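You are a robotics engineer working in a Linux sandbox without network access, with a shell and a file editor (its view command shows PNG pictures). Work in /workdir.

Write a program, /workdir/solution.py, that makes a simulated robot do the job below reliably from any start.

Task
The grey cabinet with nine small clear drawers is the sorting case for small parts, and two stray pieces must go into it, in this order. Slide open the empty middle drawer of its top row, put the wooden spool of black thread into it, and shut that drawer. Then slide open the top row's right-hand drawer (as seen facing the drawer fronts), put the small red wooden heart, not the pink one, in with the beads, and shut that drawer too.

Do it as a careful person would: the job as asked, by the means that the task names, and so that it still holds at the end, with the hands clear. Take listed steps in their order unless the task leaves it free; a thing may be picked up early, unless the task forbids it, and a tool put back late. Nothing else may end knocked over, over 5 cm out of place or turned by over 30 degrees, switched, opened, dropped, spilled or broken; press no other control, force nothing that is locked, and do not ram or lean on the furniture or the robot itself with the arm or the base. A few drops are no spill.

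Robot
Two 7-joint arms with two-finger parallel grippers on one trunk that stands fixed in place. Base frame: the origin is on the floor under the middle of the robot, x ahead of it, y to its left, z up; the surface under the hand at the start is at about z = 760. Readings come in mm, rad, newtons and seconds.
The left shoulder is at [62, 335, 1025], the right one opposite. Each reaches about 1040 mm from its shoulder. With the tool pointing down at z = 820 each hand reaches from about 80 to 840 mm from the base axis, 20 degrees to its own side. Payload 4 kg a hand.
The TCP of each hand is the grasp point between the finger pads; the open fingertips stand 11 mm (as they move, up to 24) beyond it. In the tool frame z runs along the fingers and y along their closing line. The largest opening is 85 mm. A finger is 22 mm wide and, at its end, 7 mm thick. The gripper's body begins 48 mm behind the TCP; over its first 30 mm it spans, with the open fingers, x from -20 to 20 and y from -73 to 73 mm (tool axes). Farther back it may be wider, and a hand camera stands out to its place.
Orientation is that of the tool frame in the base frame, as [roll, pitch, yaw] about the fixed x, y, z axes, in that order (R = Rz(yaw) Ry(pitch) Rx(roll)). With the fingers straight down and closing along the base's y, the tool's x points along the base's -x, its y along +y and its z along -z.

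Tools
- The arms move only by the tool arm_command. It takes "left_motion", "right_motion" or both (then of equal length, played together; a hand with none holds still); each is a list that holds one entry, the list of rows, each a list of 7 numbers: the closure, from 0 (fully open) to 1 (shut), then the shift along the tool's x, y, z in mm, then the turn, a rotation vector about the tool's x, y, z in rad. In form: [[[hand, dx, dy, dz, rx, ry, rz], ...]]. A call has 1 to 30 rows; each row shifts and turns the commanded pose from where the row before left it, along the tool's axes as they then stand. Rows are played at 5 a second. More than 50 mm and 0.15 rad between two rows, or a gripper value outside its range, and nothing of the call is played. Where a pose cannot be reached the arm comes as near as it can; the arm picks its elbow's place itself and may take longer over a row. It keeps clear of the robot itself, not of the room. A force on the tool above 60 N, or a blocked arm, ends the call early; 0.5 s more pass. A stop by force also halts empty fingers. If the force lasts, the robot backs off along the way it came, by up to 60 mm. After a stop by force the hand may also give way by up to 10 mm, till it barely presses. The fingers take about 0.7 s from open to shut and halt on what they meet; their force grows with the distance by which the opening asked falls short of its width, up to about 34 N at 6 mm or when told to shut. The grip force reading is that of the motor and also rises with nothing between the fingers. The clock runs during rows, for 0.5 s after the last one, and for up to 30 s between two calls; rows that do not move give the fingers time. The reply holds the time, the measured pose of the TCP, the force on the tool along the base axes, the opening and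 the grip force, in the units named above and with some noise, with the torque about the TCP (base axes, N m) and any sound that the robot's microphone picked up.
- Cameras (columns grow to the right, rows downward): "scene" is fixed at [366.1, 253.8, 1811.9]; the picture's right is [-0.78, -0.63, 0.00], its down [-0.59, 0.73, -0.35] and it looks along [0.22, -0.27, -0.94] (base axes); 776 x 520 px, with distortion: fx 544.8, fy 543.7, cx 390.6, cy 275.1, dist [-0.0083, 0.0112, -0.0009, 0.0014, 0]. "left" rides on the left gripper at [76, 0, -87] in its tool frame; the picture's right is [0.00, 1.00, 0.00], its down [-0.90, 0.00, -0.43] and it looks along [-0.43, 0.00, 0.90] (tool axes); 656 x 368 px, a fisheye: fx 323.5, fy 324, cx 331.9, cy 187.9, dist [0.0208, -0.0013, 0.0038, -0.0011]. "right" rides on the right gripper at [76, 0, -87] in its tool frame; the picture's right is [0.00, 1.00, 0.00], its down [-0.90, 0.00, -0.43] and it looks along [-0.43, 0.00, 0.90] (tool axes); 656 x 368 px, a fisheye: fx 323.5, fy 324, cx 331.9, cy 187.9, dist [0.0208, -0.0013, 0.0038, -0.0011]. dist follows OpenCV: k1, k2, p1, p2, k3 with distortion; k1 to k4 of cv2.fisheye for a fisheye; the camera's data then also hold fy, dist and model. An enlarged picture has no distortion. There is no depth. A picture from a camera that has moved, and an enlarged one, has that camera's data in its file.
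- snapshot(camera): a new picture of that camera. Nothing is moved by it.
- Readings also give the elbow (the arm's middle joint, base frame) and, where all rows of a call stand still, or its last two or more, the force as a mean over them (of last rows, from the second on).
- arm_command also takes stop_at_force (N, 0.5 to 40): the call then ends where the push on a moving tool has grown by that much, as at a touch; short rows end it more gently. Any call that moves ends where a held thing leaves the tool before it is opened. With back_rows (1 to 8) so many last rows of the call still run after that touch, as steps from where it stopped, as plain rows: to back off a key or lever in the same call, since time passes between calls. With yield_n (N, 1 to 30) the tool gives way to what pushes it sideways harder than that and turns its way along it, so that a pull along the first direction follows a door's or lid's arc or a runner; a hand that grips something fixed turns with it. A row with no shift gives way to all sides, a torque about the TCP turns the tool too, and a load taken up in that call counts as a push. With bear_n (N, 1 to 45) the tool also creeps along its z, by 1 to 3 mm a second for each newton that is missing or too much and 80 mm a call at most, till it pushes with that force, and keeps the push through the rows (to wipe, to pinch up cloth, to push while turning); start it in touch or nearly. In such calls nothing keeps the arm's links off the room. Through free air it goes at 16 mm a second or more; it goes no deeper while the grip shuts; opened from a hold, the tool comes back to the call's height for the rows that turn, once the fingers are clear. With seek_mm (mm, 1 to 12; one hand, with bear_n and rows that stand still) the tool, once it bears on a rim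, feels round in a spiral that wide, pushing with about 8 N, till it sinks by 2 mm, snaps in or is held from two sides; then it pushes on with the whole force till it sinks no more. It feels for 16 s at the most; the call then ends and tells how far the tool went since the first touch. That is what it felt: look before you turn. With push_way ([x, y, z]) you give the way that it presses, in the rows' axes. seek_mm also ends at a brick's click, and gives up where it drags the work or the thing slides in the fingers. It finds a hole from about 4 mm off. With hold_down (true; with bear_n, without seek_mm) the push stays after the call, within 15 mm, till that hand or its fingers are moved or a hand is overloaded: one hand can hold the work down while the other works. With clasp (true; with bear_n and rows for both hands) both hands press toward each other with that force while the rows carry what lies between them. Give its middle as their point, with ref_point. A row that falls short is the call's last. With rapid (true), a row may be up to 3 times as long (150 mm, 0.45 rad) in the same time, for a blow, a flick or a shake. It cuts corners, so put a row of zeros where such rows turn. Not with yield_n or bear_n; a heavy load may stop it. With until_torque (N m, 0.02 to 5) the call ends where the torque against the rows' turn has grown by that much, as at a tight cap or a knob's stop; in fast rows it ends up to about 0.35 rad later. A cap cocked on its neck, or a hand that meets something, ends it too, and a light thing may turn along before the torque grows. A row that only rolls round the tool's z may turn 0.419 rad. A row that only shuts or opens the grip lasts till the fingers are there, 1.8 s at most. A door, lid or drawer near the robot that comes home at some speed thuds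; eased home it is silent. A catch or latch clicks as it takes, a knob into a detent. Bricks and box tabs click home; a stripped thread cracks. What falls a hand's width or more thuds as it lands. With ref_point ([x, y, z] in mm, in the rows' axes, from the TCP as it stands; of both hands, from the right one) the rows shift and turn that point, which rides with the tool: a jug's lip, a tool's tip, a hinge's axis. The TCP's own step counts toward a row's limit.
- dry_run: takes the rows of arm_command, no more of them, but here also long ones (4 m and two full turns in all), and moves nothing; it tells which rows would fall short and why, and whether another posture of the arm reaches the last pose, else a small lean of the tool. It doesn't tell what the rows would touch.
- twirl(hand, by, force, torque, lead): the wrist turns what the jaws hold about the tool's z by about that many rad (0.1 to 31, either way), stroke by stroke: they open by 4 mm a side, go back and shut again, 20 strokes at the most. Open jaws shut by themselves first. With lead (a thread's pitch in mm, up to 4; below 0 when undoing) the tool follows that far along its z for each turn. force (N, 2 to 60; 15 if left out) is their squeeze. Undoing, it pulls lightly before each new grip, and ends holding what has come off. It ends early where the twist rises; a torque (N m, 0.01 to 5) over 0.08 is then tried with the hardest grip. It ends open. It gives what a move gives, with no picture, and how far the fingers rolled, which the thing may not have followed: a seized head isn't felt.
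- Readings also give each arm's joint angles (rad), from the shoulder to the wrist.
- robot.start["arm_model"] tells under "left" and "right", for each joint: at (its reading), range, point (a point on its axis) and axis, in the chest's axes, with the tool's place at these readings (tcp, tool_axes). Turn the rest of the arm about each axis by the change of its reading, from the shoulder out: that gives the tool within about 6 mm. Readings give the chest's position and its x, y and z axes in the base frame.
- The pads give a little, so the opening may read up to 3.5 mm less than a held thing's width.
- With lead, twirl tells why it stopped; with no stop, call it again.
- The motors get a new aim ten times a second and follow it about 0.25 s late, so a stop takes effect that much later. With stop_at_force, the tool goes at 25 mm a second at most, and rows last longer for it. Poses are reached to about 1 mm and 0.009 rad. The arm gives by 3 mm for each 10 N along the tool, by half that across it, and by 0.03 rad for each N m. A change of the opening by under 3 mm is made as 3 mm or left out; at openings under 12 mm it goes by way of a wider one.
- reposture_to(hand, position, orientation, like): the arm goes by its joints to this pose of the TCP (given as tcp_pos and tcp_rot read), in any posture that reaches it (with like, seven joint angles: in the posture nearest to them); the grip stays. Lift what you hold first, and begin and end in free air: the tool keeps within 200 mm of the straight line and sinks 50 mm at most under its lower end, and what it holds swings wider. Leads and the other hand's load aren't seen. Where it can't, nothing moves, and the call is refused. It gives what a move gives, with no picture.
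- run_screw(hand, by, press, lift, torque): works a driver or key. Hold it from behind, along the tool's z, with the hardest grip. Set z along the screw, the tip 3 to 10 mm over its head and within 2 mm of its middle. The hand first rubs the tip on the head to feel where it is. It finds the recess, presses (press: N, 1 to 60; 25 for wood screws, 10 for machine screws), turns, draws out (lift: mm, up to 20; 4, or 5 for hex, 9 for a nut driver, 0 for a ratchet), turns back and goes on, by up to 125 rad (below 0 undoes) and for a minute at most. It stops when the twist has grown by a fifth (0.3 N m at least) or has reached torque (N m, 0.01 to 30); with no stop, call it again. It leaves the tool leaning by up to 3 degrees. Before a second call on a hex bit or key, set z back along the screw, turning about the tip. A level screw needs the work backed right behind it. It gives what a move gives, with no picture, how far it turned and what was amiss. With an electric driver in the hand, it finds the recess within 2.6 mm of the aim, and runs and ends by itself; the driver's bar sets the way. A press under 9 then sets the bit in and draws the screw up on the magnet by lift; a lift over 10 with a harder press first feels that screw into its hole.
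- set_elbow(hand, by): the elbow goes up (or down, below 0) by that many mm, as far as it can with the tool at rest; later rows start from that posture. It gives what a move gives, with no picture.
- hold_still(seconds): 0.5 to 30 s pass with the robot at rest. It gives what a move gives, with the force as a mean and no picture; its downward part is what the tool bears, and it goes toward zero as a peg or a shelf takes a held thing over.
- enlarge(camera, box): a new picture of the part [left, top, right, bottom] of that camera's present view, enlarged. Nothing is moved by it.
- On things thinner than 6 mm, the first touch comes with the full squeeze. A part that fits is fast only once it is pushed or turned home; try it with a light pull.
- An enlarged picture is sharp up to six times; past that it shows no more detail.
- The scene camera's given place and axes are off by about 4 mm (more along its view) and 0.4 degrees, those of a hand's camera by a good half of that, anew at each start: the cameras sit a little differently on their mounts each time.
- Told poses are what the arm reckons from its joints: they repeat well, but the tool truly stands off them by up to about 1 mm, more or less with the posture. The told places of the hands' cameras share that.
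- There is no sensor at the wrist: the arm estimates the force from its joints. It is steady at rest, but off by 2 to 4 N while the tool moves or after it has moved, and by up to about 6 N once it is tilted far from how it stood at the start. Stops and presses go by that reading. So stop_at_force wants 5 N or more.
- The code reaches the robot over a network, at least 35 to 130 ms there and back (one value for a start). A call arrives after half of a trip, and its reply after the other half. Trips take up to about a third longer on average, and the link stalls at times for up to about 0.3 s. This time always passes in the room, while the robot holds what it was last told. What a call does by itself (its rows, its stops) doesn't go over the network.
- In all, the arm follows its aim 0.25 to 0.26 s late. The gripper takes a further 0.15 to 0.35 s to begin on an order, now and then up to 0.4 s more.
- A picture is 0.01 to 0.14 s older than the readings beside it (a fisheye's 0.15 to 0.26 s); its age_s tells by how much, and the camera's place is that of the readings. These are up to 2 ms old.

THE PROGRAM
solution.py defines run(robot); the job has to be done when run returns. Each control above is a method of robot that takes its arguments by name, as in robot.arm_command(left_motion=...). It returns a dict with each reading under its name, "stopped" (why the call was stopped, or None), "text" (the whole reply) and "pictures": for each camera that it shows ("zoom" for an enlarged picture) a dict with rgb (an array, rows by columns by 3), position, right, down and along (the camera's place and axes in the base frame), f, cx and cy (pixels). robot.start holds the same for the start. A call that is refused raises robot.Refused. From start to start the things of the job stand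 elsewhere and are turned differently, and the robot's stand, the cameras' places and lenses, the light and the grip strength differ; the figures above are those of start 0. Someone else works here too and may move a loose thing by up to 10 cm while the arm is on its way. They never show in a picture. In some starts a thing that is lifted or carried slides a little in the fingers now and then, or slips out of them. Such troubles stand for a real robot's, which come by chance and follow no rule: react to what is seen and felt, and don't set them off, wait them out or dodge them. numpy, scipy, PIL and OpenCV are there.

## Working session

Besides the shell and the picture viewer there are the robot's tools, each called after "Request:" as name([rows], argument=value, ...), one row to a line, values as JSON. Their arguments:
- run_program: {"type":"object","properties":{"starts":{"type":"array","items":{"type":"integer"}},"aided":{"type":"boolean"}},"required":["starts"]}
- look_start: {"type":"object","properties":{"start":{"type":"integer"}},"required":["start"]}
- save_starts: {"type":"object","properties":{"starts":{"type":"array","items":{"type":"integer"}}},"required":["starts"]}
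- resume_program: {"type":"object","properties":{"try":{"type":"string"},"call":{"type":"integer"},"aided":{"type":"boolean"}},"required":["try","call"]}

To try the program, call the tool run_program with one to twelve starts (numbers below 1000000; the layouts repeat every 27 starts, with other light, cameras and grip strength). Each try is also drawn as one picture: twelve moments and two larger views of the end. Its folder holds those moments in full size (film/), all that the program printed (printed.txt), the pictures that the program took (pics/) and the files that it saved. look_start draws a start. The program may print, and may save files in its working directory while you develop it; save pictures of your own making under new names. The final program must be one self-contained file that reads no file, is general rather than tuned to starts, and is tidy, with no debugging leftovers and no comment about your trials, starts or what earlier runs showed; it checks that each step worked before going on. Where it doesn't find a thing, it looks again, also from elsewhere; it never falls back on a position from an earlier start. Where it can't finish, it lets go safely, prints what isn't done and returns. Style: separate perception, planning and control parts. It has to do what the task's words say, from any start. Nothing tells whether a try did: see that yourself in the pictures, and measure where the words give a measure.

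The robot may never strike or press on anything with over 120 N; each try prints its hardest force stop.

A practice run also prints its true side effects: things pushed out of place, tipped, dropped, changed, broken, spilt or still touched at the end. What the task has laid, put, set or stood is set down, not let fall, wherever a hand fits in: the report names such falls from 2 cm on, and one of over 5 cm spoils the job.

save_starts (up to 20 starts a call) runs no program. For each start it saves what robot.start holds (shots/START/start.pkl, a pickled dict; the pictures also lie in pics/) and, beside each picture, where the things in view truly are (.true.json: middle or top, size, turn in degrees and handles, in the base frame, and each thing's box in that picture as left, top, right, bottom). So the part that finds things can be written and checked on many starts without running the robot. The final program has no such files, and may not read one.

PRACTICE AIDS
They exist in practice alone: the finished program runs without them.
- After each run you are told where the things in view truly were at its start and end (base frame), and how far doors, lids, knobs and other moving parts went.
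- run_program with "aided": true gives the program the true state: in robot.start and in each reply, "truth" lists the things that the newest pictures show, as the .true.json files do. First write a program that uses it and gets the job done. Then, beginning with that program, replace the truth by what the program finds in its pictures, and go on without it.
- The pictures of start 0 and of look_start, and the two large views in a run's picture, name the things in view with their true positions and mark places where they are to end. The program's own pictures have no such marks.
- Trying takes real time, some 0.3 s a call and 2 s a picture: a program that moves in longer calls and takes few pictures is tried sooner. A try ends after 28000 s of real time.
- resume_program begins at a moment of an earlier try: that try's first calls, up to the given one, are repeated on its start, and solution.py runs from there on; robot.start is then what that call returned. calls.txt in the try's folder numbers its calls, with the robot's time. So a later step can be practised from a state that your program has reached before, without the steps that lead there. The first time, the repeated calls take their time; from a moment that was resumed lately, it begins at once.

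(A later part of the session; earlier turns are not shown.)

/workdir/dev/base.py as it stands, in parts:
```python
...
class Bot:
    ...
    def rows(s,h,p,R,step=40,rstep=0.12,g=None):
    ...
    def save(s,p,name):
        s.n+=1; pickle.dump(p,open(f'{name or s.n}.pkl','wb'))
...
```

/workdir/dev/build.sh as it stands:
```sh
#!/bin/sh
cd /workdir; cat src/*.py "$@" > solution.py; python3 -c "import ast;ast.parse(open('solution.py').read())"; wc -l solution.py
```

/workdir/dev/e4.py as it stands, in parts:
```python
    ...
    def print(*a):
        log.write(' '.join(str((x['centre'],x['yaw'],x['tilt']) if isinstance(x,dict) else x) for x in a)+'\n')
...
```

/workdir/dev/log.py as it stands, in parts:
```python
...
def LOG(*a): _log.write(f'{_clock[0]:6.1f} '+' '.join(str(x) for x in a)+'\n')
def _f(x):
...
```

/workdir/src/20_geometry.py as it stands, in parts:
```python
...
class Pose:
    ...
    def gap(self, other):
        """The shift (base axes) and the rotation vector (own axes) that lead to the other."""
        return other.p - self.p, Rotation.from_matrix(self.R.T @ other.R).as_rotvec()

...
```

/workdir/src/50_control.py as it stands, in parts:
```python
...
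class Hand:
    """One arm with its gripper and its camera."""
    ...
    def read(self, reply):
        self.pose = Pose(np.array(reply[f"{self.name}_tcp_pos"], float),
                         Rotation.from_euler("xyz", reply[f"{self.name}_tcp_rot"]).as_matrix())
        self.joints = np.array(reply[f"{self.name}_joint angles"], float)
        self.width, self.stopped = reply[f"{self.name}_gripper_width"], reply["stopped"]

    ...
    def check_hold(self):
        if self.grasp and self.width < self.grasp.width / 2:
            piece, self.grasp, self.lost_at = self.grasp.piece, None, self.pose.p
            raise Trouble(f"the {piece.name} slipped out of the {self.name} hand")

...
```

```bash
cd /workdir; awk '$1>44 && $1<135' runs/014_start71/log.txt | grep -v '   cmd' | cut -c1-260; echo; awk '$1>74 && $1<100' runs/014_start93/log.txt | cut -c1-200; python3 - <<'E'
from PIL import Image
import glob
fs=sorted(glob.glob('runs/014_start93/film/*.png')); print(fs)
ims=[Image.open(fs[i]).convert('RGB').resize((960,600),Image.LANCZOS) for i in (1,11)]
W=Image.new('RGB',(1920,600))
for i,m in enumerate(ims): W.paste(m,(960*i,0))
W.save('view/yarn.png')
E
```

```text
  44.5 calibrate  [right [pic4 C(778.0 18.0 0.00 {})]]  -> True C(780.3 20.0 0.05 {})
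  44.5 hints  [spool [pic4 pic4 pic4 pic4]]  -> [[532.3, 223.6, 781.5] [532.6, 224.5, 781.5] [1074.5, 733.4, 774.0]] 
  50.5 look_at  [[532.3, 223.6, 781.5] 300.0]  -> pic5 
  50.5 sight  [spool pic5]  -> S(spool [531.2, 223.8, 781.5] m0.83) 
  50.5 choose_grasp  [S(spool [531.2, 223.8, 781.5] m0.83) C(780.3 20.0 0.05 {0: 113.0})]  -> G(left P([528.4, 222.2, 799.5] t30 h30) w28.0 c0.8) 
  50.5 choose_grasp  [S(spool [531.2, 223.8, 781.5] m0.83) C(780.3 20.0 0.05 {0: 0.0})]  -> G(left P([528.4, 222.2, 799.5] t30 h30) w28.0 c0.8) 
  54.9 look_at_drawer  [left 0]  -> pic6 C(780.3 20.8 0.12 {0: -0.0})
  59.7 feel left [P([758.7, 20.8, 945.0] t58 h0) 5.0]  -> True at [758.8, 20.9, 946.0] w85.3
  62.3 grip left [0.0]  -> None at [758.5, 20.6, 945.9] w67.3
  69.3 grip left [85.0]  -> None at [645.9, 20.5, 945.8] w85.3
  70.9 pull_tab left [P([758.7, 20.8, 945.0] t58 h0) [-113.0, -0.2, -0.0]]  -> [-112.9, -0.2, 0.9] at [615.2, 20.8, 950.7] w85.3
  73.5 look_at_drawer  [left 0]  -> pic7 C(779.0 20.9 0.15 {0: 111.4})
  77.2 sight  [spool pic8]  -> S(spool [531.6, 223.6, 781.5] m0.91) 
  77.2 choose_grasp  [S(spool [531.6, 223.6, 781.5] m0.91) C(779.0 20.9 0.15 {0: 111.4}) G(left P([528.4, 222.2, 799.5] t30 h30) w28.0 c0.8)]  -> G(left P([528.9, 222.0, 799.5] t30 h30) w28.0 c0.8) 
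  82.8 feel left [P([528.9, 222.0, 799.5] t30 h30) 5.0]  -> True at [529.3, 221.5, 799.3] w48.2
  84.8 grip left [0.0]  -> None at [529.3, 221.5, 799.5] w0.0
  86.3 grip left [48.0]  -> None at [529.3, 221.5, 799.5] w47.9
  88.3 take left [G(left P([528.9, 222.0, 799.5] t30 h30) w28.0 c0.8)]  -> False at [529.1, 221.2, 854.9] w47.9
  89.9 grip left [85.0]  -> None at [528.9, 221.4, 854.5] w85.0
  92.7 look_at  [[531.6, 223.6, 781.5] 300.0]  -> pic9 
  92.7 sight  [spool pic9]  -> S(spool [507.3, 316.8, 781.5] m0.79) 
  92.7 choose_grasp  [S(spool [507.3, 316.8, 781.5] m0.79) C(779.0 20.9 0.15 {0: 113.0})]  -> G(left P([505.7, 319.5, 799.5] t30 h-60) w28.0 c1.2) 
  92.7 choose_grasp  [S(spool [507.3, 316.8, 781.5] m0.79) C(779.0 20.9 0.15 {0: 0.0})]  -> G(left P([505.7, 319.5, 799.5] t30 h-60) w28.0 c1.2) 
 100.8 sight  [spool pic10]  -> S(spool [506.9, 317.0, 781.5] m0.90) 
 100.8 choose_grasp  [S(spool [506.9, 317.0, 781.5] m0.90) C(779.0 20.9 0.15 {0: 111.4}) G(left P([505.7, 319.5, 799.5] t30 h-60) w28.0 c1.2)]  -> G(left P([505.3, 319.7, 799.5] t30 h-60) w28.0 c1.2) 
 107.1 feel left [P([505.3, 319.7, 799.5] t30 h-60) 5.0]  -> True at [505.5, 318.6, 799.2] w47.9
 108.5 grip left [0.0]  -> None at [505.5, 318.6, 799.3] w27.4
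 110.5 take left [G(left P([505.3, 319.7, 799.5] t30 h-60) w28.0 c1.2)]  -> True at [504.9, 319.7, 854.4] w27.4
 120.7 feel left [P([725.7, 20.8, 969.5] t30 h0) 5.0]  -> True at [725.2, 21.2, 970.7] w27.4
 123.5 feel left [P([725.7, 20.8, 953.5] t30 h0) 1.5] [5.0] -> True at [725.1, 21.2, 954.2] w27.4
 124.8 grip left [34.4]  -> None at [725.1, 21.1, 954.3] w34.9
 127.0 set_down left [P([725.7, 20.8, 953.5] t30 h0)]  -> True at [725.4, 21.0, 1025.4] w34.9
 128.8 grip left [85.0]  -> None at [725.4, 20.8, 1025.5] w85.3
 129.8 sight  [spool pic11]  -> S(spool [727.7, 21.6, 934.5] m0.89) 
 129.8 put  [left]  -> True 
 133.9 look_at_drawer  [left 0]  -> pic12 C(779.4 20.9 0.18 {0: 111.7})

  75.0 look_at_drawer  [left 0]  -> pic7 C(828.8 -29.2 -0.37 {0: 110.7})
  79.0     cmd left 15 [519.6, 399.6, 980.0] F [1.0, -0.5, 0.3] w 85.1 [-0.115, 0.316, 0.079, 1.716, -0.07, 0.944, 0.223]
  81.7 reposture left [P([520.0, 400.0, 980.0] t10 h0) [-0.6, 0.4, -0.6, 1.7, 0.3, 1.0, -0.1]]  -> None at [520.7, 400.2, 979.9] w85.1
  84.2     cmd left 9 [632.4, 250.4, 855.9] F [0.7, 1.3, 2.3] w 85.1 [0.384, 0.595, 0.265, 1.993, 0.754, -0.045, -0.972]
  85.3 sight  [spool pic8]  -> S(spool [675.7, 249.2, 781.5] m0.86) 
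  85.3 choose_grasp  [S(spool [675.7, 249.2, 781.5] m0.86) C(828.8 -29.2 -0.37 {0: 110.7}) G(left P([672.2, 250.0, 799.2] t35 h0) w28.0 c2.0)]  -> G(left P([672.1, 249.2, 799.2] t35 h0) w28.0 c2.0) 
  89.0     cmd left 8 [652.8, 249.4, 828.0] F [1.5, 0.9, 1.8] w 48.5 [0.394, 0.689, 0.3, 1.943, 0.728, -0.098, -0.967]
  91.6     cmd left 10 [673.0, 249.8, 798.7] F [0.7, -0.5, 1.0] w 48.5 [0.405, 0.784, 0.339, 1.885, 0.78, -0.147, -1.042]
  91.6 feel left [P([672.1, 249.2, 799.2] t35 h0) 5.0]  -> True at [673.0, 249.8, 798.7] w48.5
  93.2     cmd left 2 [672.9, 249.8, 798.8] F [0.7, -0.7, 1.0] w 27.1 [0.407, 0.784, 0.339, 1.885, 0.778, -0.147, -1.042]
  93.2 grip left [0.0]  -> None at [672.9, 249.8, 798.8] w27.1
  95.3     cmd left 7 [672.5, 249.5, 854.3] F [0.7, 2.5, 1.7] w 27.1 [0.257, 0.649, 0.113, 1.857, 0.833, 0.052, -1.009]
  95.3 take left [G(left P([672.1, 249.2, 799.2] t35 h0) w28.0 c2.0)]  -> True at [672.5, 249.5, 854.3] w27.1
['runs/014_start93/film/00_0s.png', 'runs/014_start93/film/01_26s.png', 'runs/014_start93/film/02_37s.png', 'runs/014_start93/film/03_59s.png', 'runs/014_start93/film/04_79s.png', 'runs/014_start93/film/05_92s.png', 'runs/014_start93/film/06_116s.png', 'runs/014_start93/film/07_131s.png', 'runs/014_start93/film/08_156s.png', 'runs/014_start93/film/09_184s.png', 'runs/014_start93/film/10_206s.png', 'runs/014_start93/film/11_235s.png']
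```

View /workdir/view/yarn.png

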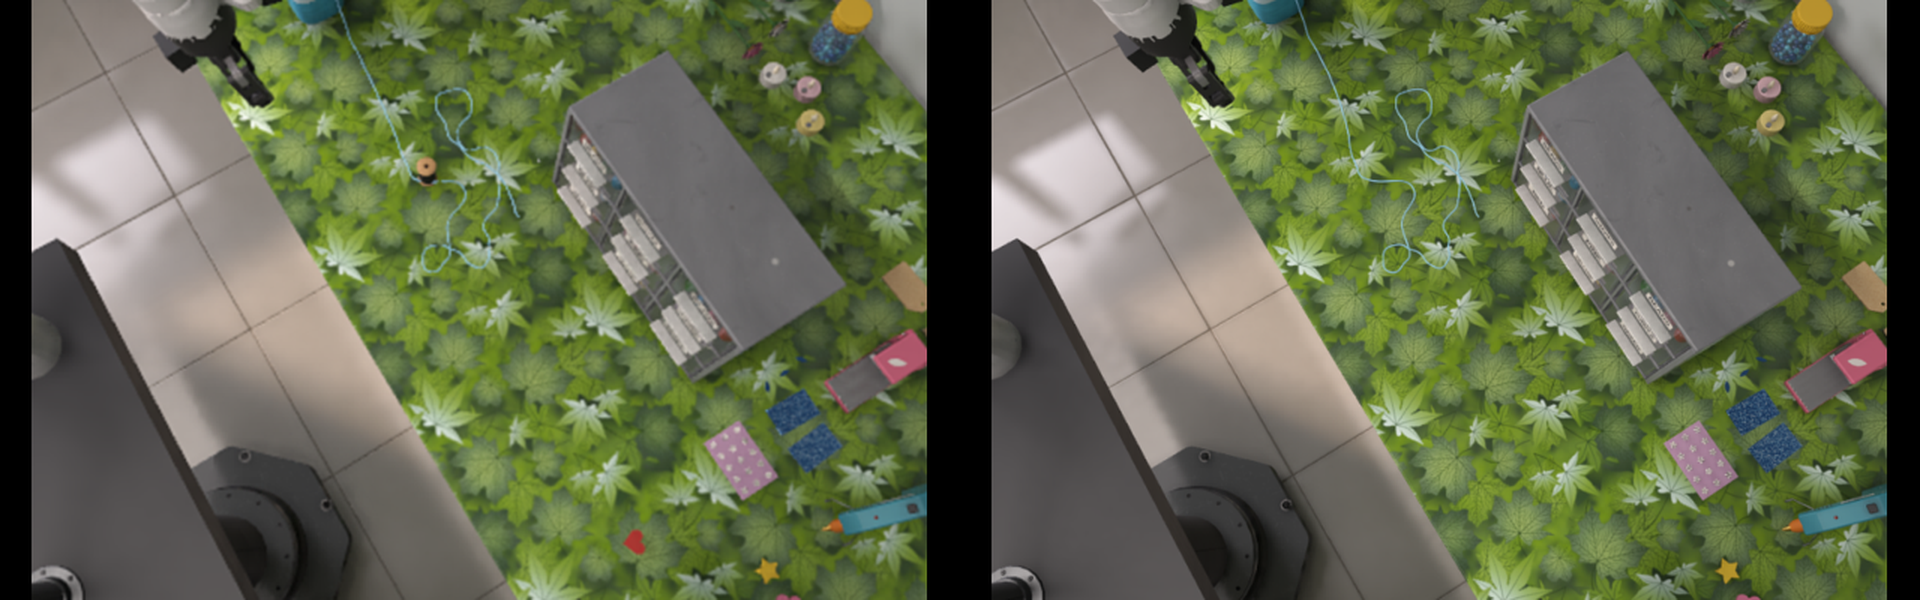

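```bash
cd /workdir; cat > dev/inject.py <<'E'


# ---- dev only: let go of each piece once, somewhere along the carry ----
_play=Hand.play; _inj={}
DROP={'spool':(6,42),'red heart':(6,42)}
def _iplay(self,poses,**o):
    if self.grasp and self.grasp.piece.name in DROP:
        n=self.grasp.piece.name
        if n not in _inj:
            seed=int(abs(sum(self.robot.start['left_tcp_pos'])*10+sum(self.robot.start['right_tcp_pos'])*70))+len(n)
            _inj[n]=int(np.random.default_rng(seed).integers(*DROP[n]))
        if _inj[n] is not None:
            if _inj[n]<len(poses) and len(poses)>2:
                k=_inj[n]; _inj[n]=None
                part=poses[:min(k+4,30)]; rows=[]; k=min(k,len(part)-2)
                for i,(last,pose) in enumerate(zip([self.aim]+part,part)):
                    s,r=last.gap(pose)
                    rows.append([1.0 if i<k else 1-(self.width+6)/85,*(last.R.T@s).tolist(),*r.tolist()])
                self.robot.arm_command(**{f'{self.name}_motion':[rows]})
                self.read(self.robot.arm_command(**{f'{self.name}_motion':[[[1.0,0,0,0,0,0,0]]*2]}))
                self.aim=self.pose
                LOG('INJECTED DROP',n,_f(self.pose),self.width)
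                self.check_hold(); return False
            _inj[n]=max(0,_inj[n]-len(poses))
    return _play(self,poses,**o)
Hand.play=_iplay
E
dev/build.sh dev/log.py dev/inject.py
```

```text
1426 solution.py
```

Request:
run_program(starts=[55,57,59,60,62,63])

```text
start 55: the program ran to its end; ended at 233 s after 114 calls; force stops 0; side effects: motif was dropped, not set down; wooden heart was let fall 6 cm into its place; picture: runs/015_start55/film.png
truly, at the start (base frame, mm): top middle trimmings cabinet drawer middle [800.0, 20.0, 929.0], slid to 0.0 (shut 0.0, open 117.0); thread spool middle [606.0, 225.0, 781.0], turned -46.0 degrees; top middle trimmings cabinet drawer inside top [802.0, 20.0, 913.0], turned -90.0 degrees; top right trimmings cabinet drawer middle [800.0, -96.0, 929.0], slid to 0.0 (shut 0.0, open 117.0); wooden heart middle [399.0, -135.0, 762.0], turned -72.0 degrees; top right trimmings cabinet drawer inside top [801.0, -96.0, 913.0], turned -90.0 degrees
truly, at the end (base frame, mm): top middle trimmings cabinet drawer middle [798.0, 19.0, 929.0], slid to 0.0 (shut 0.0, open 117.0); top right trimmings cabinet drawer middle [798.0, -97.0, 929.0], slid to 0.0 (shut 0.0, open 117.0); wooden heart middle [844.0, -62.0, 915.0], turned 90.0 degrees; length of yarn middle [634.0, 344.0, 769.0]; wooden star middle [670.0, -417.0, 762.0], turned -65.0 degrees; wooden heart middle [665.0, -466.0, 762.0], turned -40.0 degrees; wooden star middle [670.0, -516.0, 762.0], turned -15.0 degrees; pearl flower middle [705.0, -316.0, 762.0], turned -22.0 degrees; pearl flower middle [705.0, -298.0, 762.0], turned -39.0 degrees; leaf-patterned jar middle [581.0, 651.0, 827.0], turned 90.0 degrees; pearl flower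 middle [705.0, -280.0, 762.0], turned -56.0 degrees; pearl flower middle [725.0, -316.0, 762.0], turned 63.0 degrees; pearl flower middle [725.0, -298.0, 762.0], turned 46.0 degrees; pearl flower middle [705.0, -262.0, 762.0], turned -73.0 degrees; pearl flower middle [725.0, -280.0, 762.0], turned 29.0 degrees; backing card middle [725.0, -280.0, 760.0], turned -90.0 degrees
truly, parts that move: top middle trimmings cabinet drawer slides from 0 (shut) to 117 (open) mm: 0 at the start, 0 to 111.6 on the way, 0 at the end; top right trimmings cabinet drawer slides from 0 (shut) to 117 (open) mm: 0 at the start, 0 to 112.1 on the way, 0 at the end; top left trimmings cabinet drawer slides from 0 (shut) to 117 (open) mm: 0 at the start, 0 to 0 on the way, 0 at the end; middle left trimmings cabinet drawer slides from 0 (shut) to 117 (open) mm: 0 at the start, 0 to 0 on the way, 0 at the end; banding wheel head turns from 0 (shut) to 360 (open) degrees: -0 at the start, -0 to -0 on the way, -0 at the end; glue gun switch slides from 0 (shut) to 13 (open) mm: 0 at the start, 0 to 0 on the way, 0 at the end; middle middle trimmings cabinet drawer slides from 0 (shut) to 117 (open) mm: 0 at the start, 0 to 0 on the way, 0 at the end; bottom left trimmings cabinet drawer slides from 0 (shut) to 117 (open) mm: 0 at the start, 0 to 0 on the way, 0 at the end
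Trouble: the spool slipped out of the left hand.
Trouble: the red heart slipped out of the right hand.
Done: both pieces are in their drawers, and the drawers are shut.

start 57: the program ran to its end; ended at 278 s after 135 calls; force stops 0; side effects: none; picture: runs/015_start57/film.png
truly, at the start (base frame, mm): top middle trimmings cabinet drawer middle [850.0, -30.0, 929.0], slid to 0.0 (shut 0.0, open 117.0); thread spool middle [450.0, 175.0, 781.0], turned -157.0 degrees; top right trimmings cabinet drawer middle [850.0, -146.0, 929.0], slid to 0.0 (shut 0.0, open 117.0); wooden heart middle [654.0, -284.0, 762.0], turned -97.0 degrees; top right trimmings cabinet drawer inside top [851.0, -146.0, 913.0], turned -90.0 degrees
truly, at the end (base frame, mm): top middle trimmings cabinet drawer middle [847.0, -31.0, 929.0], slid to 0.0 (shut 0.0, open 117.0); thread spool middle [814.0, -7.0, 927.0], turned -135.0 degrees; top right trimmings cabinet drawer middle [849.0, -147.0, 929.0], slid to 0.0 (shut 0.0, open 117.0); wooden heart middle [861.0, -147.0, 915.0], turned 91.0 degrees; top right trimmings cabinet drawer inside top [851.0, -147.0, 913.0], turned -89.0 degrees; leaf-patterned jar middle [631.0, 601.0, 827.0], turned 90.0 degrees; length of yarn middle [676.0, 297.0, 768.0]; wooden star middle [720.0, -467.0, 762.0], turned -65.0 degrees; wooden heart middle [715.0, -516.0, 762.0], turned -40.0 degrees; pearl flower middle [755.0, -366.0, 762.0], turned -22.0 degrees; pearl flower middle [755.0, -348.0, 762.0], turned -39.0 degrees; pearl flower middle [755.0, -330.0, 762.0], turned -56.0 degrees; pearl flower middle [755.0, -312.0, 762.0], turned -73.0 degrees; pearl flower middle [775.0, -366.0, 762.0], turned 63.0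 degrees; pearl flower middle [755.0, -294.0, 762.0], turned -90.0 degrees; wooden star middle [720.0, -566.0, 762.0], turned -15.0 degrees
truly, parts that move: top middle trimmings cabinet drawer slides from 0 (shut) to 117 (open) mm: 0 at the start, 0 to 110.9 on the way, 0 at the end; top right trimmings cabinet drawer slides from 0 (shut) to 117 (open) mm: 0 at the start, 0 to 112.5 on the way, 0 at the end; top left trimmings cabinet drawer slides from 0 (shut) to 117 (open) mm: 0 at the start, 0 to 0 on the way, 0 at the end; banding wheel head turns from 0 (shut) to 360 (open) degrees: -0 at the start, -0 to -0 on the way, -0 at the end; middle middle trimmings cabinet drawer slides from 0 (shut) to 117 (open) mm: 0 at the start, 0 to 0 on the way, 0 at the end; middle right trimmings cabinet drawer slides from 0 (shut) to 117 (open) mm: 0 at the start, 0 to 0 on the way, 0 at the end; glue gun switch slides from 0 (shut) to 13 (open) mm: 0 at the start, 0 to 0 on the way, 0 at the end
Trouble: the spool slipped out of the left hand.
Trouble: the red heart slipped out of the right hand.
Done: both pieces are in their drawers, and the drawers are shut.

start 59: the program ran to its end; ended at 170 s after 90 calls; force stops 0; side effects: none; picture: runs/015_start59/film.png
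truly, at the start (base frame, mm): top middle trimmings cabinet drawer middle [850.0, 20.0, 929.0], slid to 0.0 (shut 0.0, open 117.0); thread spool middle [497.0, 296.0, 781.0], turned 26.0 degrees; top right trimmings cabinet drawer middle [850.0, -96.0, 929.0], slid to 0.0 (shut 0.0, open 117.0); wooden heart middle [496.0, -245.0, 762.0], turned -93.0 degrees; top right trimmings cabinet drawer inside top [851.0, -96.0, 913.0], turned -90.0 degrees
truly, at the end (base frame, mm): top middle trimmings cabinet drawer middle [737.0, 20.0, 929.0], slid to 111.6 (shut 0.0, open 117.0); thread spool middle [749.0, 115.0, 784.0], turned 45.0 degrees; top middle trimmings cabinet drawer inside top [739.0, 20.0, 913.0], turned -90.0 degrees; top right trimmings cabinet drawer middle [849.0, -96.0, 929.0], slid to 0.0 (shut 0.0, open 117.0); wooden heart middle [496.0, -245.0, 762.0], turned -93.0 degrees; length of yarn middle [676.0, 347.0, 768.0]; wooden star middle [720.0, -416.0, 762.0], turned -65.0 degrees; wooden heart middle [715.0, -465.0, 762.0], turned -40.0 degrees; wooden star middle [721.0, -515.0, 762.0], turned -15.0 degrees; leaf-patterned jar middle [631.0, 651.0, 827.0], turned 90.0 degrees; pearl flower middle [755.0, -316.0, 762.0], turned -22.0 degrees; pearl flower middle [755.0, -298.0, 762.0], turned -39.0 degrees; pearl flower middle [755.0, -280.0, 762.0], turned -56.0 degrees; pearl flower middle [775.0, -316.0, 762.0], turned 63.0 degrees; pearl flower middle [755.0, -262.0, 762.0], turned -73.0 degrees; pearl flower middle [775.0, -298.0, 762.0], turned 46.0 degrees
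truly, parts that move: top middle trimmings cabinet drawer slides from 0 (shut) to 117 (open) mm: 0 at the start, 0 to 111.6 on the way, 111.6 at the end; top right trimmings cabinet drawer slides from 0 (shut) to 117 (open) mm: 0 at the start, 0 to 0 on the way, 0 at the end; top left trimmings cabinet drawer slides from 0 (shut) to 117 (open) mm: 0 at the start, 0 to 0 on the way, 0 at the end; banding wheel head turns from 0 (shut) to 360 (open) degrees: -0 at the start, -0 to -0 on the way, -0 at the end; middle middle trimmings cabinet drawer slides from 0 (shut) to 117 (open) mm: 0 at the start, 0 to 0 on the way, 0 at the end; middle left trimmings cabinet drawer slides from 0 (shut) to 117 (open) mm: 0 at the start, 0 to 0 on the way, 0 at the end; glue gun switch slides from 0 (shut) to 13 (open) mm: 0 at the start, 0 to 0 on the way, 0 at the end; middle right trimmings cabinet drawer slides from 0 (shut) to 117 (open) mm: 0 at the start, 0 to 0 on the way, 0 at the end
Trouble: the spool slipped out of the left hand.
Stopped: the spool is nowhere to be seen. Not done: put the spool into the top middle drawer; shut the top middle drawer; put the red heart into the top right drawer; shut the top right drawer.

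start 60: the program ran to its end; ended at 333 s after 164 calls; force stops 0; side effects: motif was dropped, not set down; wooden heart was let fall 5 cm into its place; picture: runs/015_start60/film.png
truly, at the start (base frame, mm): top middle trimmings cabinet drawer middle [800.0, -30.0, 929.0], slid to 0.0 (shut 0.0, open 117.0); thread spool middle [587.0, 86.0, 781.0], turned -125.0 degrees; top middle trimmings cabinet drawer inside top [801.0, -30.0, 913.0], turned -90.0 degrees; top right trimmings cabinet drawer middle [800.0, -146.0, 929.0], slid to 0.0 (shut 0.0, open 117.0); wooden heart middle [559.0, -338.0, 762.0], turned -160.0 degrees; top right trimmings cabinet drawer inside top [801.0, -146.0, 913.0], turned -90.0 degrees; wooden bead middle [750.0, -182.0, 922.0], turned -90.0 degrees; wooden bead middle [750.0, -110.0, 922.0], turned -90.0 degrees
truly, at the end (base frame, mm): top middle trimmings cabinet drawer middle [797.0, -33.0, 929.0], slid to 0.0 (shut 0.0, open 117.0); thread spool middle [785.0, -34.0, 927.0], turned -180.0 degrees; top middle trimmings cabinet drawer inside top [799.0, -33.0, 913.0], turned -89.0 degrees; top right trimmings cabinet drawer middle [800.0, -149.0, 929.0], slid to 0.0 (shut 0.0, open 117.0); top right trimmings cabinet drawer inside top [802.0, -149.0, 913.0], turned -89.0 degrees; length of yarn middle [625.0, 293.0, 768.0]; leaf-patterned jar middle [581.0, 601.0, 827.0], turned 90.0 degrees; wooden star middle [670.0, -466.0, 762.0], turned -65.0 degrees; wooden heart middle [665.0, -515.0, 762.0], turned -40.0 degrees; pearl flower middle [705.0, -366.0, 762.0], turned -22.0 degrees; pearl flower middle [705.0, -348.0, 762.0], turned -39.0 degrees; pearl flower middle [705.0, -330.0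, 762.0], turned -56.0 degrees; pearl flower middle [705.0, -312.0, 762.0], turned -73.0 degrees; pearl flower middle [725.0, -366.0, 762.0], turned 63.0 degrees; pearl flower middle [725.0, -348.0, 762.0], turned 46.0 degrees; pearl flower middle [705.0, -294.0, 762.0], turned -90.0 degrees
truly, parts that move: top middle trimmings cabinet drawer slides from 0 (shut) to 117 (open) mm: 0 at the start, 0 to 111.1 on the way, 0 at the end; top right trimmings cabinet drawer slides from 0 (shut) to 117 (open) mm: 0 at the start, 0 to 111.5 on the way, 0 at the end; top left trimmings cabinet drawer slides from 0 (shut) to 117 (open) mm: 0 at the start, 0 to 0 on the way, 0 at the end; middle left trimmings cabinet drawer slides from 0 (shut) to 117 (open) mm: 0 at the start, 0 to 0 on the way, 0 at the end; banding wheel head turns from 0 (shut) to 360 (open) degrees: -0 at the start, -0 to -0 on the way, -0 at the end; middle middle trimmings cabinet drawer slides from 0 (shut) to 117 (open) mm: 0 at the start, 0 to 0 on the way, 0 at the end; middle right trimmings cabinet drawer slides from 0 (shut) to 117 (open) mm: 0 at the start, 0 to 0 on the way, 0 at the end; bottom middle trimmings cabinet drawer slides from 0 (shut) to 117 (open) mm: 0 at the start, 0 to 0 on the way, 0 at the end
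Trouble: the spool slipped out of the left hand.
Trouble: the fingers missed the spool.
Trouble: the fingers missed the spool.
Trouble: the red heart slipped out of the right hand.
Done: both pieces are in their drawers, and the drawers are shut.

start 62: the program ran to its end; ended at 326 s after 159 calls; force stops 0; side effects: none; picture: runs/015_start62/film.png
truly, at the start (base frame, mm): top middle trimmings cabinet drawer middle [850.0, -30.0, 929.0], slid to 0.0 (shut 0.0, open 117.0); thread spool middle [591.0, -118.0, 781.0], turned 55.0 degrees; top right trimmings cabinet drawer middle [850.0, -146.0, 929.0], slid to 0.0 (shut 0.0, open 117.0); wooden heart middle [587.0, -313.0, 762.0], turned 61.0 degrees; top right trimmings cabinet drawer inside top [851.0, -146.0, 913.0], turned -90.0 degrees
truly, at the end (base frame, mm): top middle trimmings cabinet drawer middle [845.0, -31.0, 929.0], slid to 0.0 (shut 0.0, open 117.0); thread spool middle [853.0, -42.0, 934.0], turned 63.0 degrees; top middle trimmings cabinet drawer inside top [847.0, -31.0, 913.0], turned -90.0 degrees; top right trimmings cabinet drawer middle [846.0, -147.0, 929.0], slid to 0.0 (shut 0.0, open 117.0); top right trimmings cabinet drawer inside top [847.0, -147.0, 913.0], turned -90.0 degrees; leaf-patterned jar middle [631.0, 601.0, 827.0], turned 90.0 degrees; length of yarn middle [676.0, 297.0, 768.0]; wooden star middle [720.0, -467.0, 762.0], turned -65.0 degrees; wooden heart middle [715.0, -516.0, 762.0], turned -40.0 degrees; pearl flower middle [762.0, -364.0, 762.0], turned -21.0 degrees; pearl flower middle [761.0, -346.0, 762.0], turned -38.0 degrees; pearl flower middle [761.0, -328.0, 762.0], turned -55.0 degrees; pearl flower middle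 [761.0, -310.0, 762.0], turned -72.0 degrees; wooden star middle [720.0, -566.0, 762.0], turned -15.0 degrees; pearl flower middle [760.0, -292.0, 762.0], turned -89.0 degrees; pearl flower middle [782.0, -364.0, 762.0], turned 64.0 degrees
truly, parts that move: top middle trimmings cabinet drawer slides from 0 (shut) to 117 (open) mm: 0 at the start, 0 to 112.6 on the way, 0 at the end; top right trimmings cabinet drawer slides from 0 (shut) to 117 (open) mm: 0 at the start, 0 to 110.5 on the way, 0 at the end; top left trimmings cabinet drawer slides from 0 (shut) to 117 (open) mm: 0 at the start, 0 to 0 on the way, 0 at the end; banding wheel head turns from 0 (shut) to 360 (open) degrees: -0 at the start, -0 to -0 on the way, -0 at the end; middle middle trimmings cabinet drawer slides from 0 (shut) to 117 (open) mm: 0 at the start, 0 to 0 on the way, 0 at the end; middle right trimmings cabinet drawer slides from 0 (shut) to 117 (open) mm: 0 at the start, 0 to 0 on the way, 0 at the end; glue gun switch slides from 0 (shut) to 13 (open) mm: 0 at the start, 0 to 0 on the way, 0 at the end; glue gun trigger turns from 0 (shut) to 22 (open) degrees: -0 at the start, -0 to -0 on the way, -0 at the end
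Trouble: the spool slipped out of the left hand.
Trouble: the red heart slipped out of the right hand.
Trouble: the fingers missed the red heart.
Trouble: the fingers missed the red heart.
Done: both pieces are in their drawers, and the drawers are shut.

start 63: the program ran to its end; ended at 113 s after 63 calls; force stops 0; side effects: none; picture: runs/015_start63/film.png
truly, at the start (base frame, mm): top middle trimmings cabinet drawer middle [850.0, 20.0, 929.0], slid to 0.0 (shut 0.0, open 117.0); thread spool middle [579.0, 133.0, 781.0], turned 180.0 degrees; top middle trimmings cabinet drawer inside top [852.0, 20.0, 913.0], turned -90.0 degrees; top right trimmings cabinet drawer middle [850.0, -96.0, 929.0], slid to 0.0 (shut 0.0, open 117.0); wooden heart middle [480.0, -232.0, 762.0], turned 88.0 degrees
truly, at the end (base frame, mm): top middle trimmings cabinet drawer middle [738.0, 20.0, 929.0], slid to 111.5 (shut 0.0, open 117.0); thread spool middle [750.0, 202.0, 774.0], turned -87.0 degrees; top middle trimmings cabinet drawer inside top [739.0, 20.0, 913.0], turned -90.0 degrees; top right trimmings cabinet drawer middle [849.0, -96.0, 929.0], slid to 0.0 (shut 0.0, open 117.0); wooden heart middle [480.0, -232.0, 762.0], turned 88.0 degrees; length of yarn middle [667.0, 345.0, 768.0]; wooden star middle [720.0, -417.0, 762.0], turned -65.0 degrees; wooden heart middle [715.0, -466.0, 762.0], turned -40.0 degrees; wooden star middle [720.0, -516.0, 762.0], turned -15.0 degrees; leaf-patterned jar middle [631.0, 651.0, 827.0], turned 90.0 degrees; pearl flower middle [755.0, -316.0, 762.0], turned -22.0 degrees; pearl flower middle [755.0, -298.0, 762.0], turned -39.0 degrees; pearl flower middle [755.0, -280.0, 762.0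], turned -56.0 degrees; pearl flower middle [775.0, -316.0, 762.0], turned 63.0 degrees; pearl flower middle [755.0, -262.0, 762.0], turned -73.0 degrees; pearl flower middle [775.0, -298.0, 762.0], turned 46.0 degrees
truly, parts that move: top middle trimmings cabinet drawer slides from 0 (shut) to 117 (open) mm: 0 at the start, 0 to 111.5 on the way, 111.5 at the end; top right trimmings cabinet drawer slides from 0 (shut) to 117 (open) mm: 0 at the start, 0 to 0 on the way, 0 at the end; top left trimmings cabinet drawer slides from 0 (shut) to 117 (open) mm: 0 at the start, 0 to 0 on the way, 0 at the end; banding wheel head turns from 0 (shut) to 360 (open) degrees: -0 at the start, -0 to -0 on the way, -0 at the end; middle left trimmings cabinet drawer slides from 0 (shut) to 117 (open) mm: 0 at the start, 0 to 0 on the way, 0 at the end; middle middle trimmings cabinet drawer slides from 0 (shut) to 117 (open) mm: 0 at the start, 0 to 0 on the way, 0 at the end; glue gun switch slides from 0 (shut) to 13 (open) mm: 0 at the start, 0 to 0 on the way, 0 at the end
Trouble: the spool slipped out of the left hand.
Trouble: the spool lies where no hand can take it.
Trouble: the spool lies where no hand can take it.
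Trouble: the spool lies where no hand can take it.
Trouble: the spool lies where no hand can take it.
Trouble: the spool lies where no hand can take it.
Trouble: the spool lies where no hand can take it.
Trouble: the spool lies where no hand can take it.
Stopped: a step went wrong time and again. Not done: put the spool into the top middle drawer; shut the top middle drawer; put the red heart into the top right drawer; shut the top right drawer.
```

```bash
cd /workdir; for s in 55 57 59 60 62 63; do echo "== $s"; grep -v '   cmd' runs/015_start$s/log.txt | grep -v -e reposture -e ' grip ' -e pull_tab -e 'look_at_drawer' -e 'click' -e overview -e calibrate | awk '/INJECTED/{n=16} n>0{print; n--}' | cut -c1-190; done
```

```text
== 55
  98.9 INJECTED DROP spool P([677.4, 18.3, 1026.3] t20 h0) 0.0
  98.9   ! put the spool slipped out of the left hand
 105.1 look_at  [[677.4, 18.3, 770.0] 300.0]  -> pic9 
 105.1 sight  [spool pic9]  -> S(spool [712.0, -10.3, 927.0] lying m0.83) 
 112.8 feel left [P([596.3, 17.2, 945.0] t58 h0) 5.0]  -> True at [596.3, 17.6, 945.6] w85.1
 126.6 hints  [red heart [pic11 pic11 pic11 pic11]]  -> [] 
 132.7 hints  [red heart [pic14 pic14 pic14]]  -> [[398.3, -136.4, 762.5] [394.0, -128.2, 762.5]] 
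 137.8 look_at  [[398.3, -136.4, 762.5] 300.0]  -> pic15 
 137.8 sight  [red heart pic15]  -> S(red heart [398.5, -134.9, 762.5] m0.93) 
 137.8 choose_grasp  [S(red heart [398.5, -134.9, 762.5] m0.93) C(728.7 17.5 0.51 {0: -0.1, -1: 113.0})]  -> G(right P([398.5, -134.9, 783.8] t0 h19) w32.0 c2.1) 
 137.8 choose_grasp  [S(red heart [398.5, -134.9, 762.5] m0.93) C(728.7 17.5 0.51 {0: -0.1, -1: 0.0})]  -> G(right P([398.5, -134.9, 783.8] t0 h19) w32.0 c2.1) 
 146.2 feel right [P([706.8, -98.5, 945.0] t58 h0) 5.0]  -> True at [707.2, -98.3, 945.6] w85.1
 164.1 sight  [red heart pic18]  -> S(red heart [399.3, -136.4, 762.5] m0.93) 
 164.1 choose_grasp  [S(red heart [399.3, -136.4, 762.5] m0.93) C(726.9 17.5 0.41 {0: -0.1, -1: 111.7}) G(right P([398.5, -134.9, 783.8] t0 h19) w32.0 c2.1)]  -> G(right P([399.3, -136.4, 78
 168.8 feel right [P([399.3, -136.4, 789.8] t0 h17) 5.0]  -> True at [400.2, -136.1, 789.7] w52.4
 171.6   STOP right stopped in row 11 (right hand): the force on the tool changed by as much as was asked; the commanded pose now lies on the row's line, as far along as the tool got [] [399
 185.4 INJECTED DROP red heart P([688.4, -99.1, 993.7] t10 h0) 0.0
 185.4   ! feel the red heart slipped out of the right hand
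 186.8   ! set_down the red heart slipped out of the right hand
 186.8   ! put the red heart slipped out of the right hand
 194.4 look_at  [[688.4, -99.1, 770.0] 300.0]  -> pic19 
 194.4 sight  [red heart pic19]  -> S(red heart [724.4, -93.2, 934.5] m0.86) 
 204.6 feel right [P([594.0, -99.6, 945.0] t58 h0) 5.0]  -> True at [594.0, -98.8, 944.7] w84.9
== 57
 100.0 INJECTED DROP spool P([726.3, -29.9, 1026.5] t30 h-0) 0.0
 100.0   ! put the spool slipped out of the left hand
 111.8 look_at  [[726.3, -29.9, 770.0] 300.0]  -> pic10 
 111.8 sight  [spool pic10]  -> S(spool [703.6, -7.0, 927.0] lying m0.70) 
 127.1 feel left [P([646.0, -31.1, 945.0] t58 h0) 5.0]  -> True at [645.1, -31.4, 946.0] w85.2
 141.5 hints  [red heart [pic12 pic12 pic12 pic12]]  -> [[653.1, -282.8, 762.5] [652.5, -283.0, 762.5] [653.1, -281.5, 762.5] [653.6, -282.5, 762.5]] 
 149.0 look_at  [[653.1, -282.8, 762.5] 300.0]  -> pic13 
 149.0 sight  [red heart pic13]  -> S(red heart [653.5, -283.4, 762.5] m0.94) 
 149.0 choose_grasp  [S(red heart [653.5, -283.4, 762.5] m0.94) C(778.4 -31.6 0.19 {0: -0.0, -1: 113.0})]  -> G(right P([653.3, -283.4, 784.0] t0 h-98) w28.6 c5.1) 
 149.0 choose_grasp  [S(red heart [653.5, -283.4, 762.5] m0.94) C(778.4 -31.6 0.19 {0: -0.0, -1: 0.0})]  -> G(right P([653.5, -283.4, 783.8] t0 h-8) w32.0 c2.6) 
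 153.0 sight  [red heart pic14]  -> S(red heart [655.1, -284.7, 762.5] m0.93) 
 153.0 choose_grasp  [S(red heart [655.1, -284.7, 762.5] m0.93) C(778.4 -31.6 0.19 {0: -0.0}) G(right P([653.5, -283.4, 783.8] t0 h-8) w32.0 c2.6)]  -> G(right P([655.1, -284.7, 783.8] t0 h-
 157.6 feel right [P([655.1, -284.7, 789.8] t0 h-7) 5.0]  -> True at [655.0, -284.7, 789.7] w52.1
 160.9   STOP right stopped in row 14 (right hand): the force on the tool changed by as much as was asked; the commanded pose now lies on the row's line, as far along as the tool got [] [655
 160.9 feel right [P([655.1, -284.7, 773.8] t0 h-7) 1.0] [5.0] -> False at [655.4, -284.6, 780.4] w52.4
 161.8 find_table right [G(right P([655.1, -284.7, 783.8] t0 h-7) w32.0 c2.6)]  -> True at [655.2, -284.4, 783.5] w52.4
 200.8 INJECTED DROP red heart P([593.0, -440.8, 1020.1] t0 h0) 0.0
 200.8   ! put the red heart slipped out of the right hand
 206.2 look_at  [[593.0, -440.8, 770.0] 300.0]  -> pic17 
 206.2 sight  [red heart pic17]  -> S(red heart [454.6, -434.5, 762.5] m0.93) 
 206.2 choose_grasp  [S(red heart [454.6, -434.5, 762.5] m0.93) C(777.3 -31.9 0.35 {0: -0.0, -1: 113.0})]  -> G(right P([454.6, -434.5, 783.8] t0 h-57) w32.0 c3.1) 
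 206.2 choose_grasp  [S(red heart [454.6, -434.5, 762.5] m0.93) C(777.3 -31.9 0.35 {0: -0.0, -1: 0.0})]  -> G(right P([454.6, -434.5, 783.8] t0 h-57) w32.0 c3.1) 
 211.3 sight  [red heart pic18]  -> S(red heart [454.1, -433.8, 762.5] m0.94) 
 211.3 choose_grasp  [S(red heart [454.1, -433.8, 762.5] m0.94) C(777.3 -31.9 0.35 {0: -0.0, -1: 112.5}) G(right P([454.6, -434.5, 783.8] t0 h-57) w32.0 c3.1)]  -> G(right P([454.1, -433.8, 
 215.8 feel right [P([454.1, -433.8, 789.8] t0 h-58) 5.0]  -> True at [453.9, -434.4, 789.8] w52.1
 218.9   STOP right stopped in row 13 (right hand): the force on the tool changed by as much as was asked; the commanded pose now lies on the row's line, as far along as the tool got [] [454
 218.9 feel right [P([454.1, -433.8, 773.8] t0 h-58) 1.0] [5.0] -> False at [454.4, -434.6, 780.6] w52.1
 219.9 find_table right [G(right P([454.1, -433.8, 783.8] t0 h-58) w32.0 c3.1)]  -> True at [453.4, -433.6, 783.7] w52.1
 223.5 take right [G(right P([454.1, -433.8, 783.8] t0 h-58) w32.0 c3.1)]  -> True at [453.9, -433.7, 839.2] w31.9
 234.3 feel right [P([741.2, -148.1, 962.6] t15 h0) 5.0]  -> True at [741.6, -148.0, 962.8] w31.9
 237.2 feel right [P([741.2, -148.1, 946.6] t15 h0) 1.5] [5.0] -> True at [741.1, -148.1, 946.0] w31.9
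 241.1 set_down right [P([741.2, -148.1, 946.6] t15 h0)]  -> True at [740.6, -147.8, 1020.4] w36.3
== 59
  91.3 INJECTED DROP spool P([574.2, 108.4, 971.8] t30 h-19) 0.0
  91.3   ! put the spool slipped out of the left hand
  96.1 look_at  [[574.2, 108.4, 770.0] 300.0]  -> pic9 
  96.1 sight  [spool pic9]  -> None 
 100.2 look_at  [[720.3, 18.1, 923.0] 230.0]  -> pic10 
 100.2 sight  [spool pic10]  -> None 
 109.5 hints  [spool [pic13 pic13 pic13]]  -> [] 
 114.6 look_at  [[686.0, 18.2, 760.0] 380.0]  -> pic14 
 114.6 hints  [spool [pic14]]  -> [[1073.1, 722.8, 774.0]] 
 114.6 look_at  [[1073.1, 722.8, 774.0] 300.0]  -> None 
 118.8 look_at  [[656.5, 288.3, 760.0] 380.0]  -> pic15 
 118.8 hints  [spool [pic15]]  -> [[747.2, 110.9, 774.0]] 
 123.1 look_at  [[747.2, 110.9, 774.0] 300.0]  -> pic16 
 123.1 sight  [spool pic16]  -> None 
 131.7 look_at  [[655.5, -251.7, 760.0] 380.0]  -> pic17 
 131.7 hints  [spool [pic17]]  -> [] 
== 60
  91.5 INJECTED DROP spool P([600.6, 65.3, 1025.7] t30 h-12) 0.0
  91.5   ! put the spool slipped out of the left hand
  96.5 look_at  [[600.6, 65.3, 770.0] 300.0]  -> pic9 
  96.5 sight  [spool pic9]  -> None 
 104.0 look_at  [[673.7, -32.5, 923.0] 230.0]  -> pic10 
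 104.0 sight  [spool pic10]  -> None 
 110.3 hints  [spool [pic13 pic13 pic13]]  -> [[410.8, 117.4, 774.0] [406.0, 108.2, 774.0] [407.7, 106.8, 774.0]] 
 116.2 look_at  [[410.8, 117.4, 774.0] 300.0]  -> pic14 
 116.2 sight  [spool pic14]  -> S(spool [406.7, 110.7, 774.0] lying m0.74) 
 116.2 choose_grasp  [S(spool [406.7, 110.7, 774.0] lying m0.74) C(729.2 -32.6 -0.12 {0: 113.0})]  -> G(left P([403.0, 111.3, 788.1] t15 h-8) w28.0 c3.9) 
 116.2 choose_grasp  [S(spool [406.7, 110.7, 774.0] lying m0.74) C(729.2 -32.6 -0.12 {0: 0.0})]  -> G(left P([403.0, 111.3, 788.1] t15 h-8) w28.0 c3.9) 
 120.8 sight  [spool pic15]  -> S(spool [407.2, 111.0, 774.0] lying m0.68) 
 120.8 choose_grasp  [S(spool [407.2, 111.0, 774.0] lying m0.68) C(729.2 -32.6 -0.12 {0: 111.0}) G(left P([403.0, 111.3, 788.1] t15 h-8) w28.0 c3.9)]  -> G(left P([403.5, 111.6, 788.1] t15 h
 125.9 feel left [P([403.5, 111.6, 788.1] t15 h-8) 5.0]  -> True at [403.3, 111.6, 787.4] w48.4
 131.6 take left [G(left P([403.5, 111.6, 788.1] t15 h-8) w28.0 c3.9)]  -> False at [403.6, 111.6, 843.6] w48.4
 136.7 look_at  [[407.2, 111.0, 774.0] 300.0]  -> pic16 
 286.6 INJECTED DROP red heart P([689.9, -153.9, 984.2] t10 h0) 0.0
 286.6   ! feel the red heart slipped out of the right hand
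 288.2   ! set_down the red heart slipped out of the right hand
 288.2   ! put the red heart slipped out of the right hand
 296.1 look_at  [[689.9, -153.9, 770.0] 300.0]  -> pic27 
 296.1 sight  [red heart pic27]  -> S(red heart [727.5, -162.9, 915.5] m0.90) 
 306.7 feel right [P([594.7, -152.7, 945.0] t58 h0) 5.0]  -> True at [595.0, -152.3, 945.0] w85.3
== 62
 101.8 INJECTED DROP spool P([725.9, -31.6, 1007.1] t30 h0) 0.0
 101.8   ! feel the spool slipped out of the left hand
 103.2   ! set_down the spool slipped out of the left hand
 103.2   ! put the spool slipped out of the left hand
 116.3 look_at  [[725.9, -31.6, 770.0] 300.0]  -> pic9 
 116.3 sight  [spool pic9]  -> None 
 121.1 look_at  [[723.3, -31.3, 923.0] 230.0]  -> pic10 
 121.1 sight  [spool pic10]  -> S(spool [744.1, -41.4, 934.5] m0.84) 
 136.2 feel left [P([646.1, -31.5, 945.0] t58 h0) 5.0]  -> True at [645.7, -31.5, 945.2] w85.1
 149.9 hints  [red heart [pic12 pic12 pic12 pic12]]  -> [[585.1, -312.8, 762.5] [587.3, -313.2, 762.5]] 
 156.6 look_at  [[585.1, -312.8, 762.5] 300.0]  -> pic13 
 156.6 sight  [red heart pic13]  -> S(red heart [586.3, -313.5, 762.5] m0.92) 
 156.6 choose_grasp  [S(red heart [586.3, -313.5, 762.5] m0.92) C(779.4 -30.9 0.20 {0: -0.2, -1: 113.0})]  -> G(right P([586.3, -313.5, 783.8] t0 h-28) w32.0 c2.9) 
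 156.6 choose_grasp  [S(red heart [586.3, -313.5, 762.5] m0.92) C(779.4 -30.9 0.20 {0: -0.2, -1: 0.0})]  -> G(right P([586.3, -313.5, 783.8] t0 h-28) w32.0 c2.9) 
 167.4 feel right [P([756.1, -147.1, 945.0] t58 h-0) 5.0]  -> True at [755.9, -147.2, 945.3] w85.1
 185.5 sight  [red heart pic16]  -> S(red heart [587.1, -313.2, 762.5] m0.93) 
 205.9 INJECTED DROP red heart P([618.0, -279.1, 1019.3] t3 h-23) 0.0
 205.9   ! put the red heart slipped out of the right hand
 211.3 look_at  [[618.0, -279.1, 770.0] 300.0]  -> pic17 
 211.3 sight  [red heart pic17]  -> S(red heart [812.5, -350.2, 762.5] m0.87) 
 211.3 choose_grasp  [S(red heart [812.5, -350.2, 762.5] m0.87) C(775.4 -31.8 -0.28 {0: -0.2, -1: 113.0})]  -> G(right P([812.2, -350.4, 786.1] t20 h43) w32.0 c10.8) 
 211.3 choose_grasp  [S(red heart [812.5, -350.2, 762.5] m0.87) C(775.4 -31.8 -0.28 {0: -0.2, -1: 0.0})]  -> G(right P([812.2, -350.4, 786.1] t20 h43) w32.0 c10.8) 
 217.7 sight  [red heart pic18]  -> S(red heart [813.0, -350.9, 762.5] m0.93) 
 217.7 choose_grasp  [S(red heart [813.0, -350.9, 762.5] m0.93) C(775.4 -31.8 -0.28 {0: -0.2, -1: 109.8}) G(right P([812.2, -350.4, 786.1] t20 h43) w32.0 c10.8)]  -> G(right P([812.7, -351.2
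 222.3 feel right [P([812.7, -351.2, 792.1] t20 h43) 5.0]  -> True at [811.7, -350.9, 792.0] w52.1
 225.1   STOP right stopped in row 11 (right hand): the force on the tool changed by as much as was asked; the commanded pose now lies on the row's line, as far along as the tool got [] [812
 225.1 feel right [P([812.7, -351.2, 776.1] t20 h43) 1.0] [5.0] -> False at [812.3, -351.2, 785.8] w52.1
 225.1 find_table right [G(right P([812.7, -351.2, 786.1] t20 h43) w32.0 c10.9)]  -> False at [812.3, -351.2, 785.8] w52.1
 227.8 take right [G(right P([812.7, -351.2, 786.1] t20 h43) w32.0 c10.9)]  -> False at [812.2, -350.6, 839.9] w52.1
 232.9 look_at  [[813.0, -350.9, 762.5] 300.0]  -> pic19 
 232.9 sight  [red heart pic19]  -> S(red heart [813.0, -350.4, 762.5] m0.90) 
 232.9 choose_grasp  [S(red heart [813.0, -350.4, 762.5] m0.90) C(775.4 -31.8 -0.28 {0: -0.2, -1: 113.0})]  -> G(right P([813.0, -350.2, 785.6] t10 h-46) w28.6 c13.8) 
== 63
  88.9 INJECTED DROP spool P([602.9, 57.1, 971.7] t30 h-0) 0.0
  88.9   ! put the spool slipped out of the left hand
  94.3 look_at  [[602.9, 57.1, 770.0] 300.0]  -> pic9 
  94.3 sight  [spool pic9]  -> S(spool [752.0, 201.5, 774.0] lying m0.71) 
  94.3 choose_grasp  [S(spool [752.0, 201.5, 774.0] lying m0.71) C(778.6 20.3 -0.31 {0: 113.0})]  -> None 
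  94.3 choose_grasp  [S(spool [752.0, 201.5, 774.0] lying m0.71) C(778.6 20.3 -0.31 {0: 0.0})]  -> None 
  99.0 look_at  [[752.0, 201.5, 774.0] 300.0]  -> pic10 
  99.0 sight  [spool pic10]  -> S(spool [750.4, 202.1, 774.0] lying m0.67) 
  99.0 choose_grasp  [S(spool [750.4, 202.1, 774.0] lying m0.67) C(778.6 20.3 -0.31 {0: 113.0})]  -> None 
  99.0 choose_grasp  [S(spool [750.4, 202.1, 774.0] lying m0.67) C(778.6 20.3 -0.31 {0: 0.0})]  -> None 
 101.8 look_at  [[750.4, 202.1, 774.0] 300.0]  -> pic11 
 101.8 sight  [spool pic11]  -> S(spool [750.7, 202.1, 774.0] lying m0.68) 
 101.8 choose_grasp  [S(spool [750.7, 202.1, 774.0] lying m0.68) C(778.6 20.3 -0.31 {0: 113.0})]  -> None 
 101.8 choose_grasp  [S(spool [750.7, 202.1, 774.0] lying m0.68) C(778.6 20.3 -0.31 {0: 0.0})]  -> None 
 103.3 look_at  [[750.7, 202.1, 774.0] 300.0]  -> pic12 
 103.3 sight  [spool pic12]  -> S(spool [750.8, 202.1, 774.0] lying m0.68) 
```

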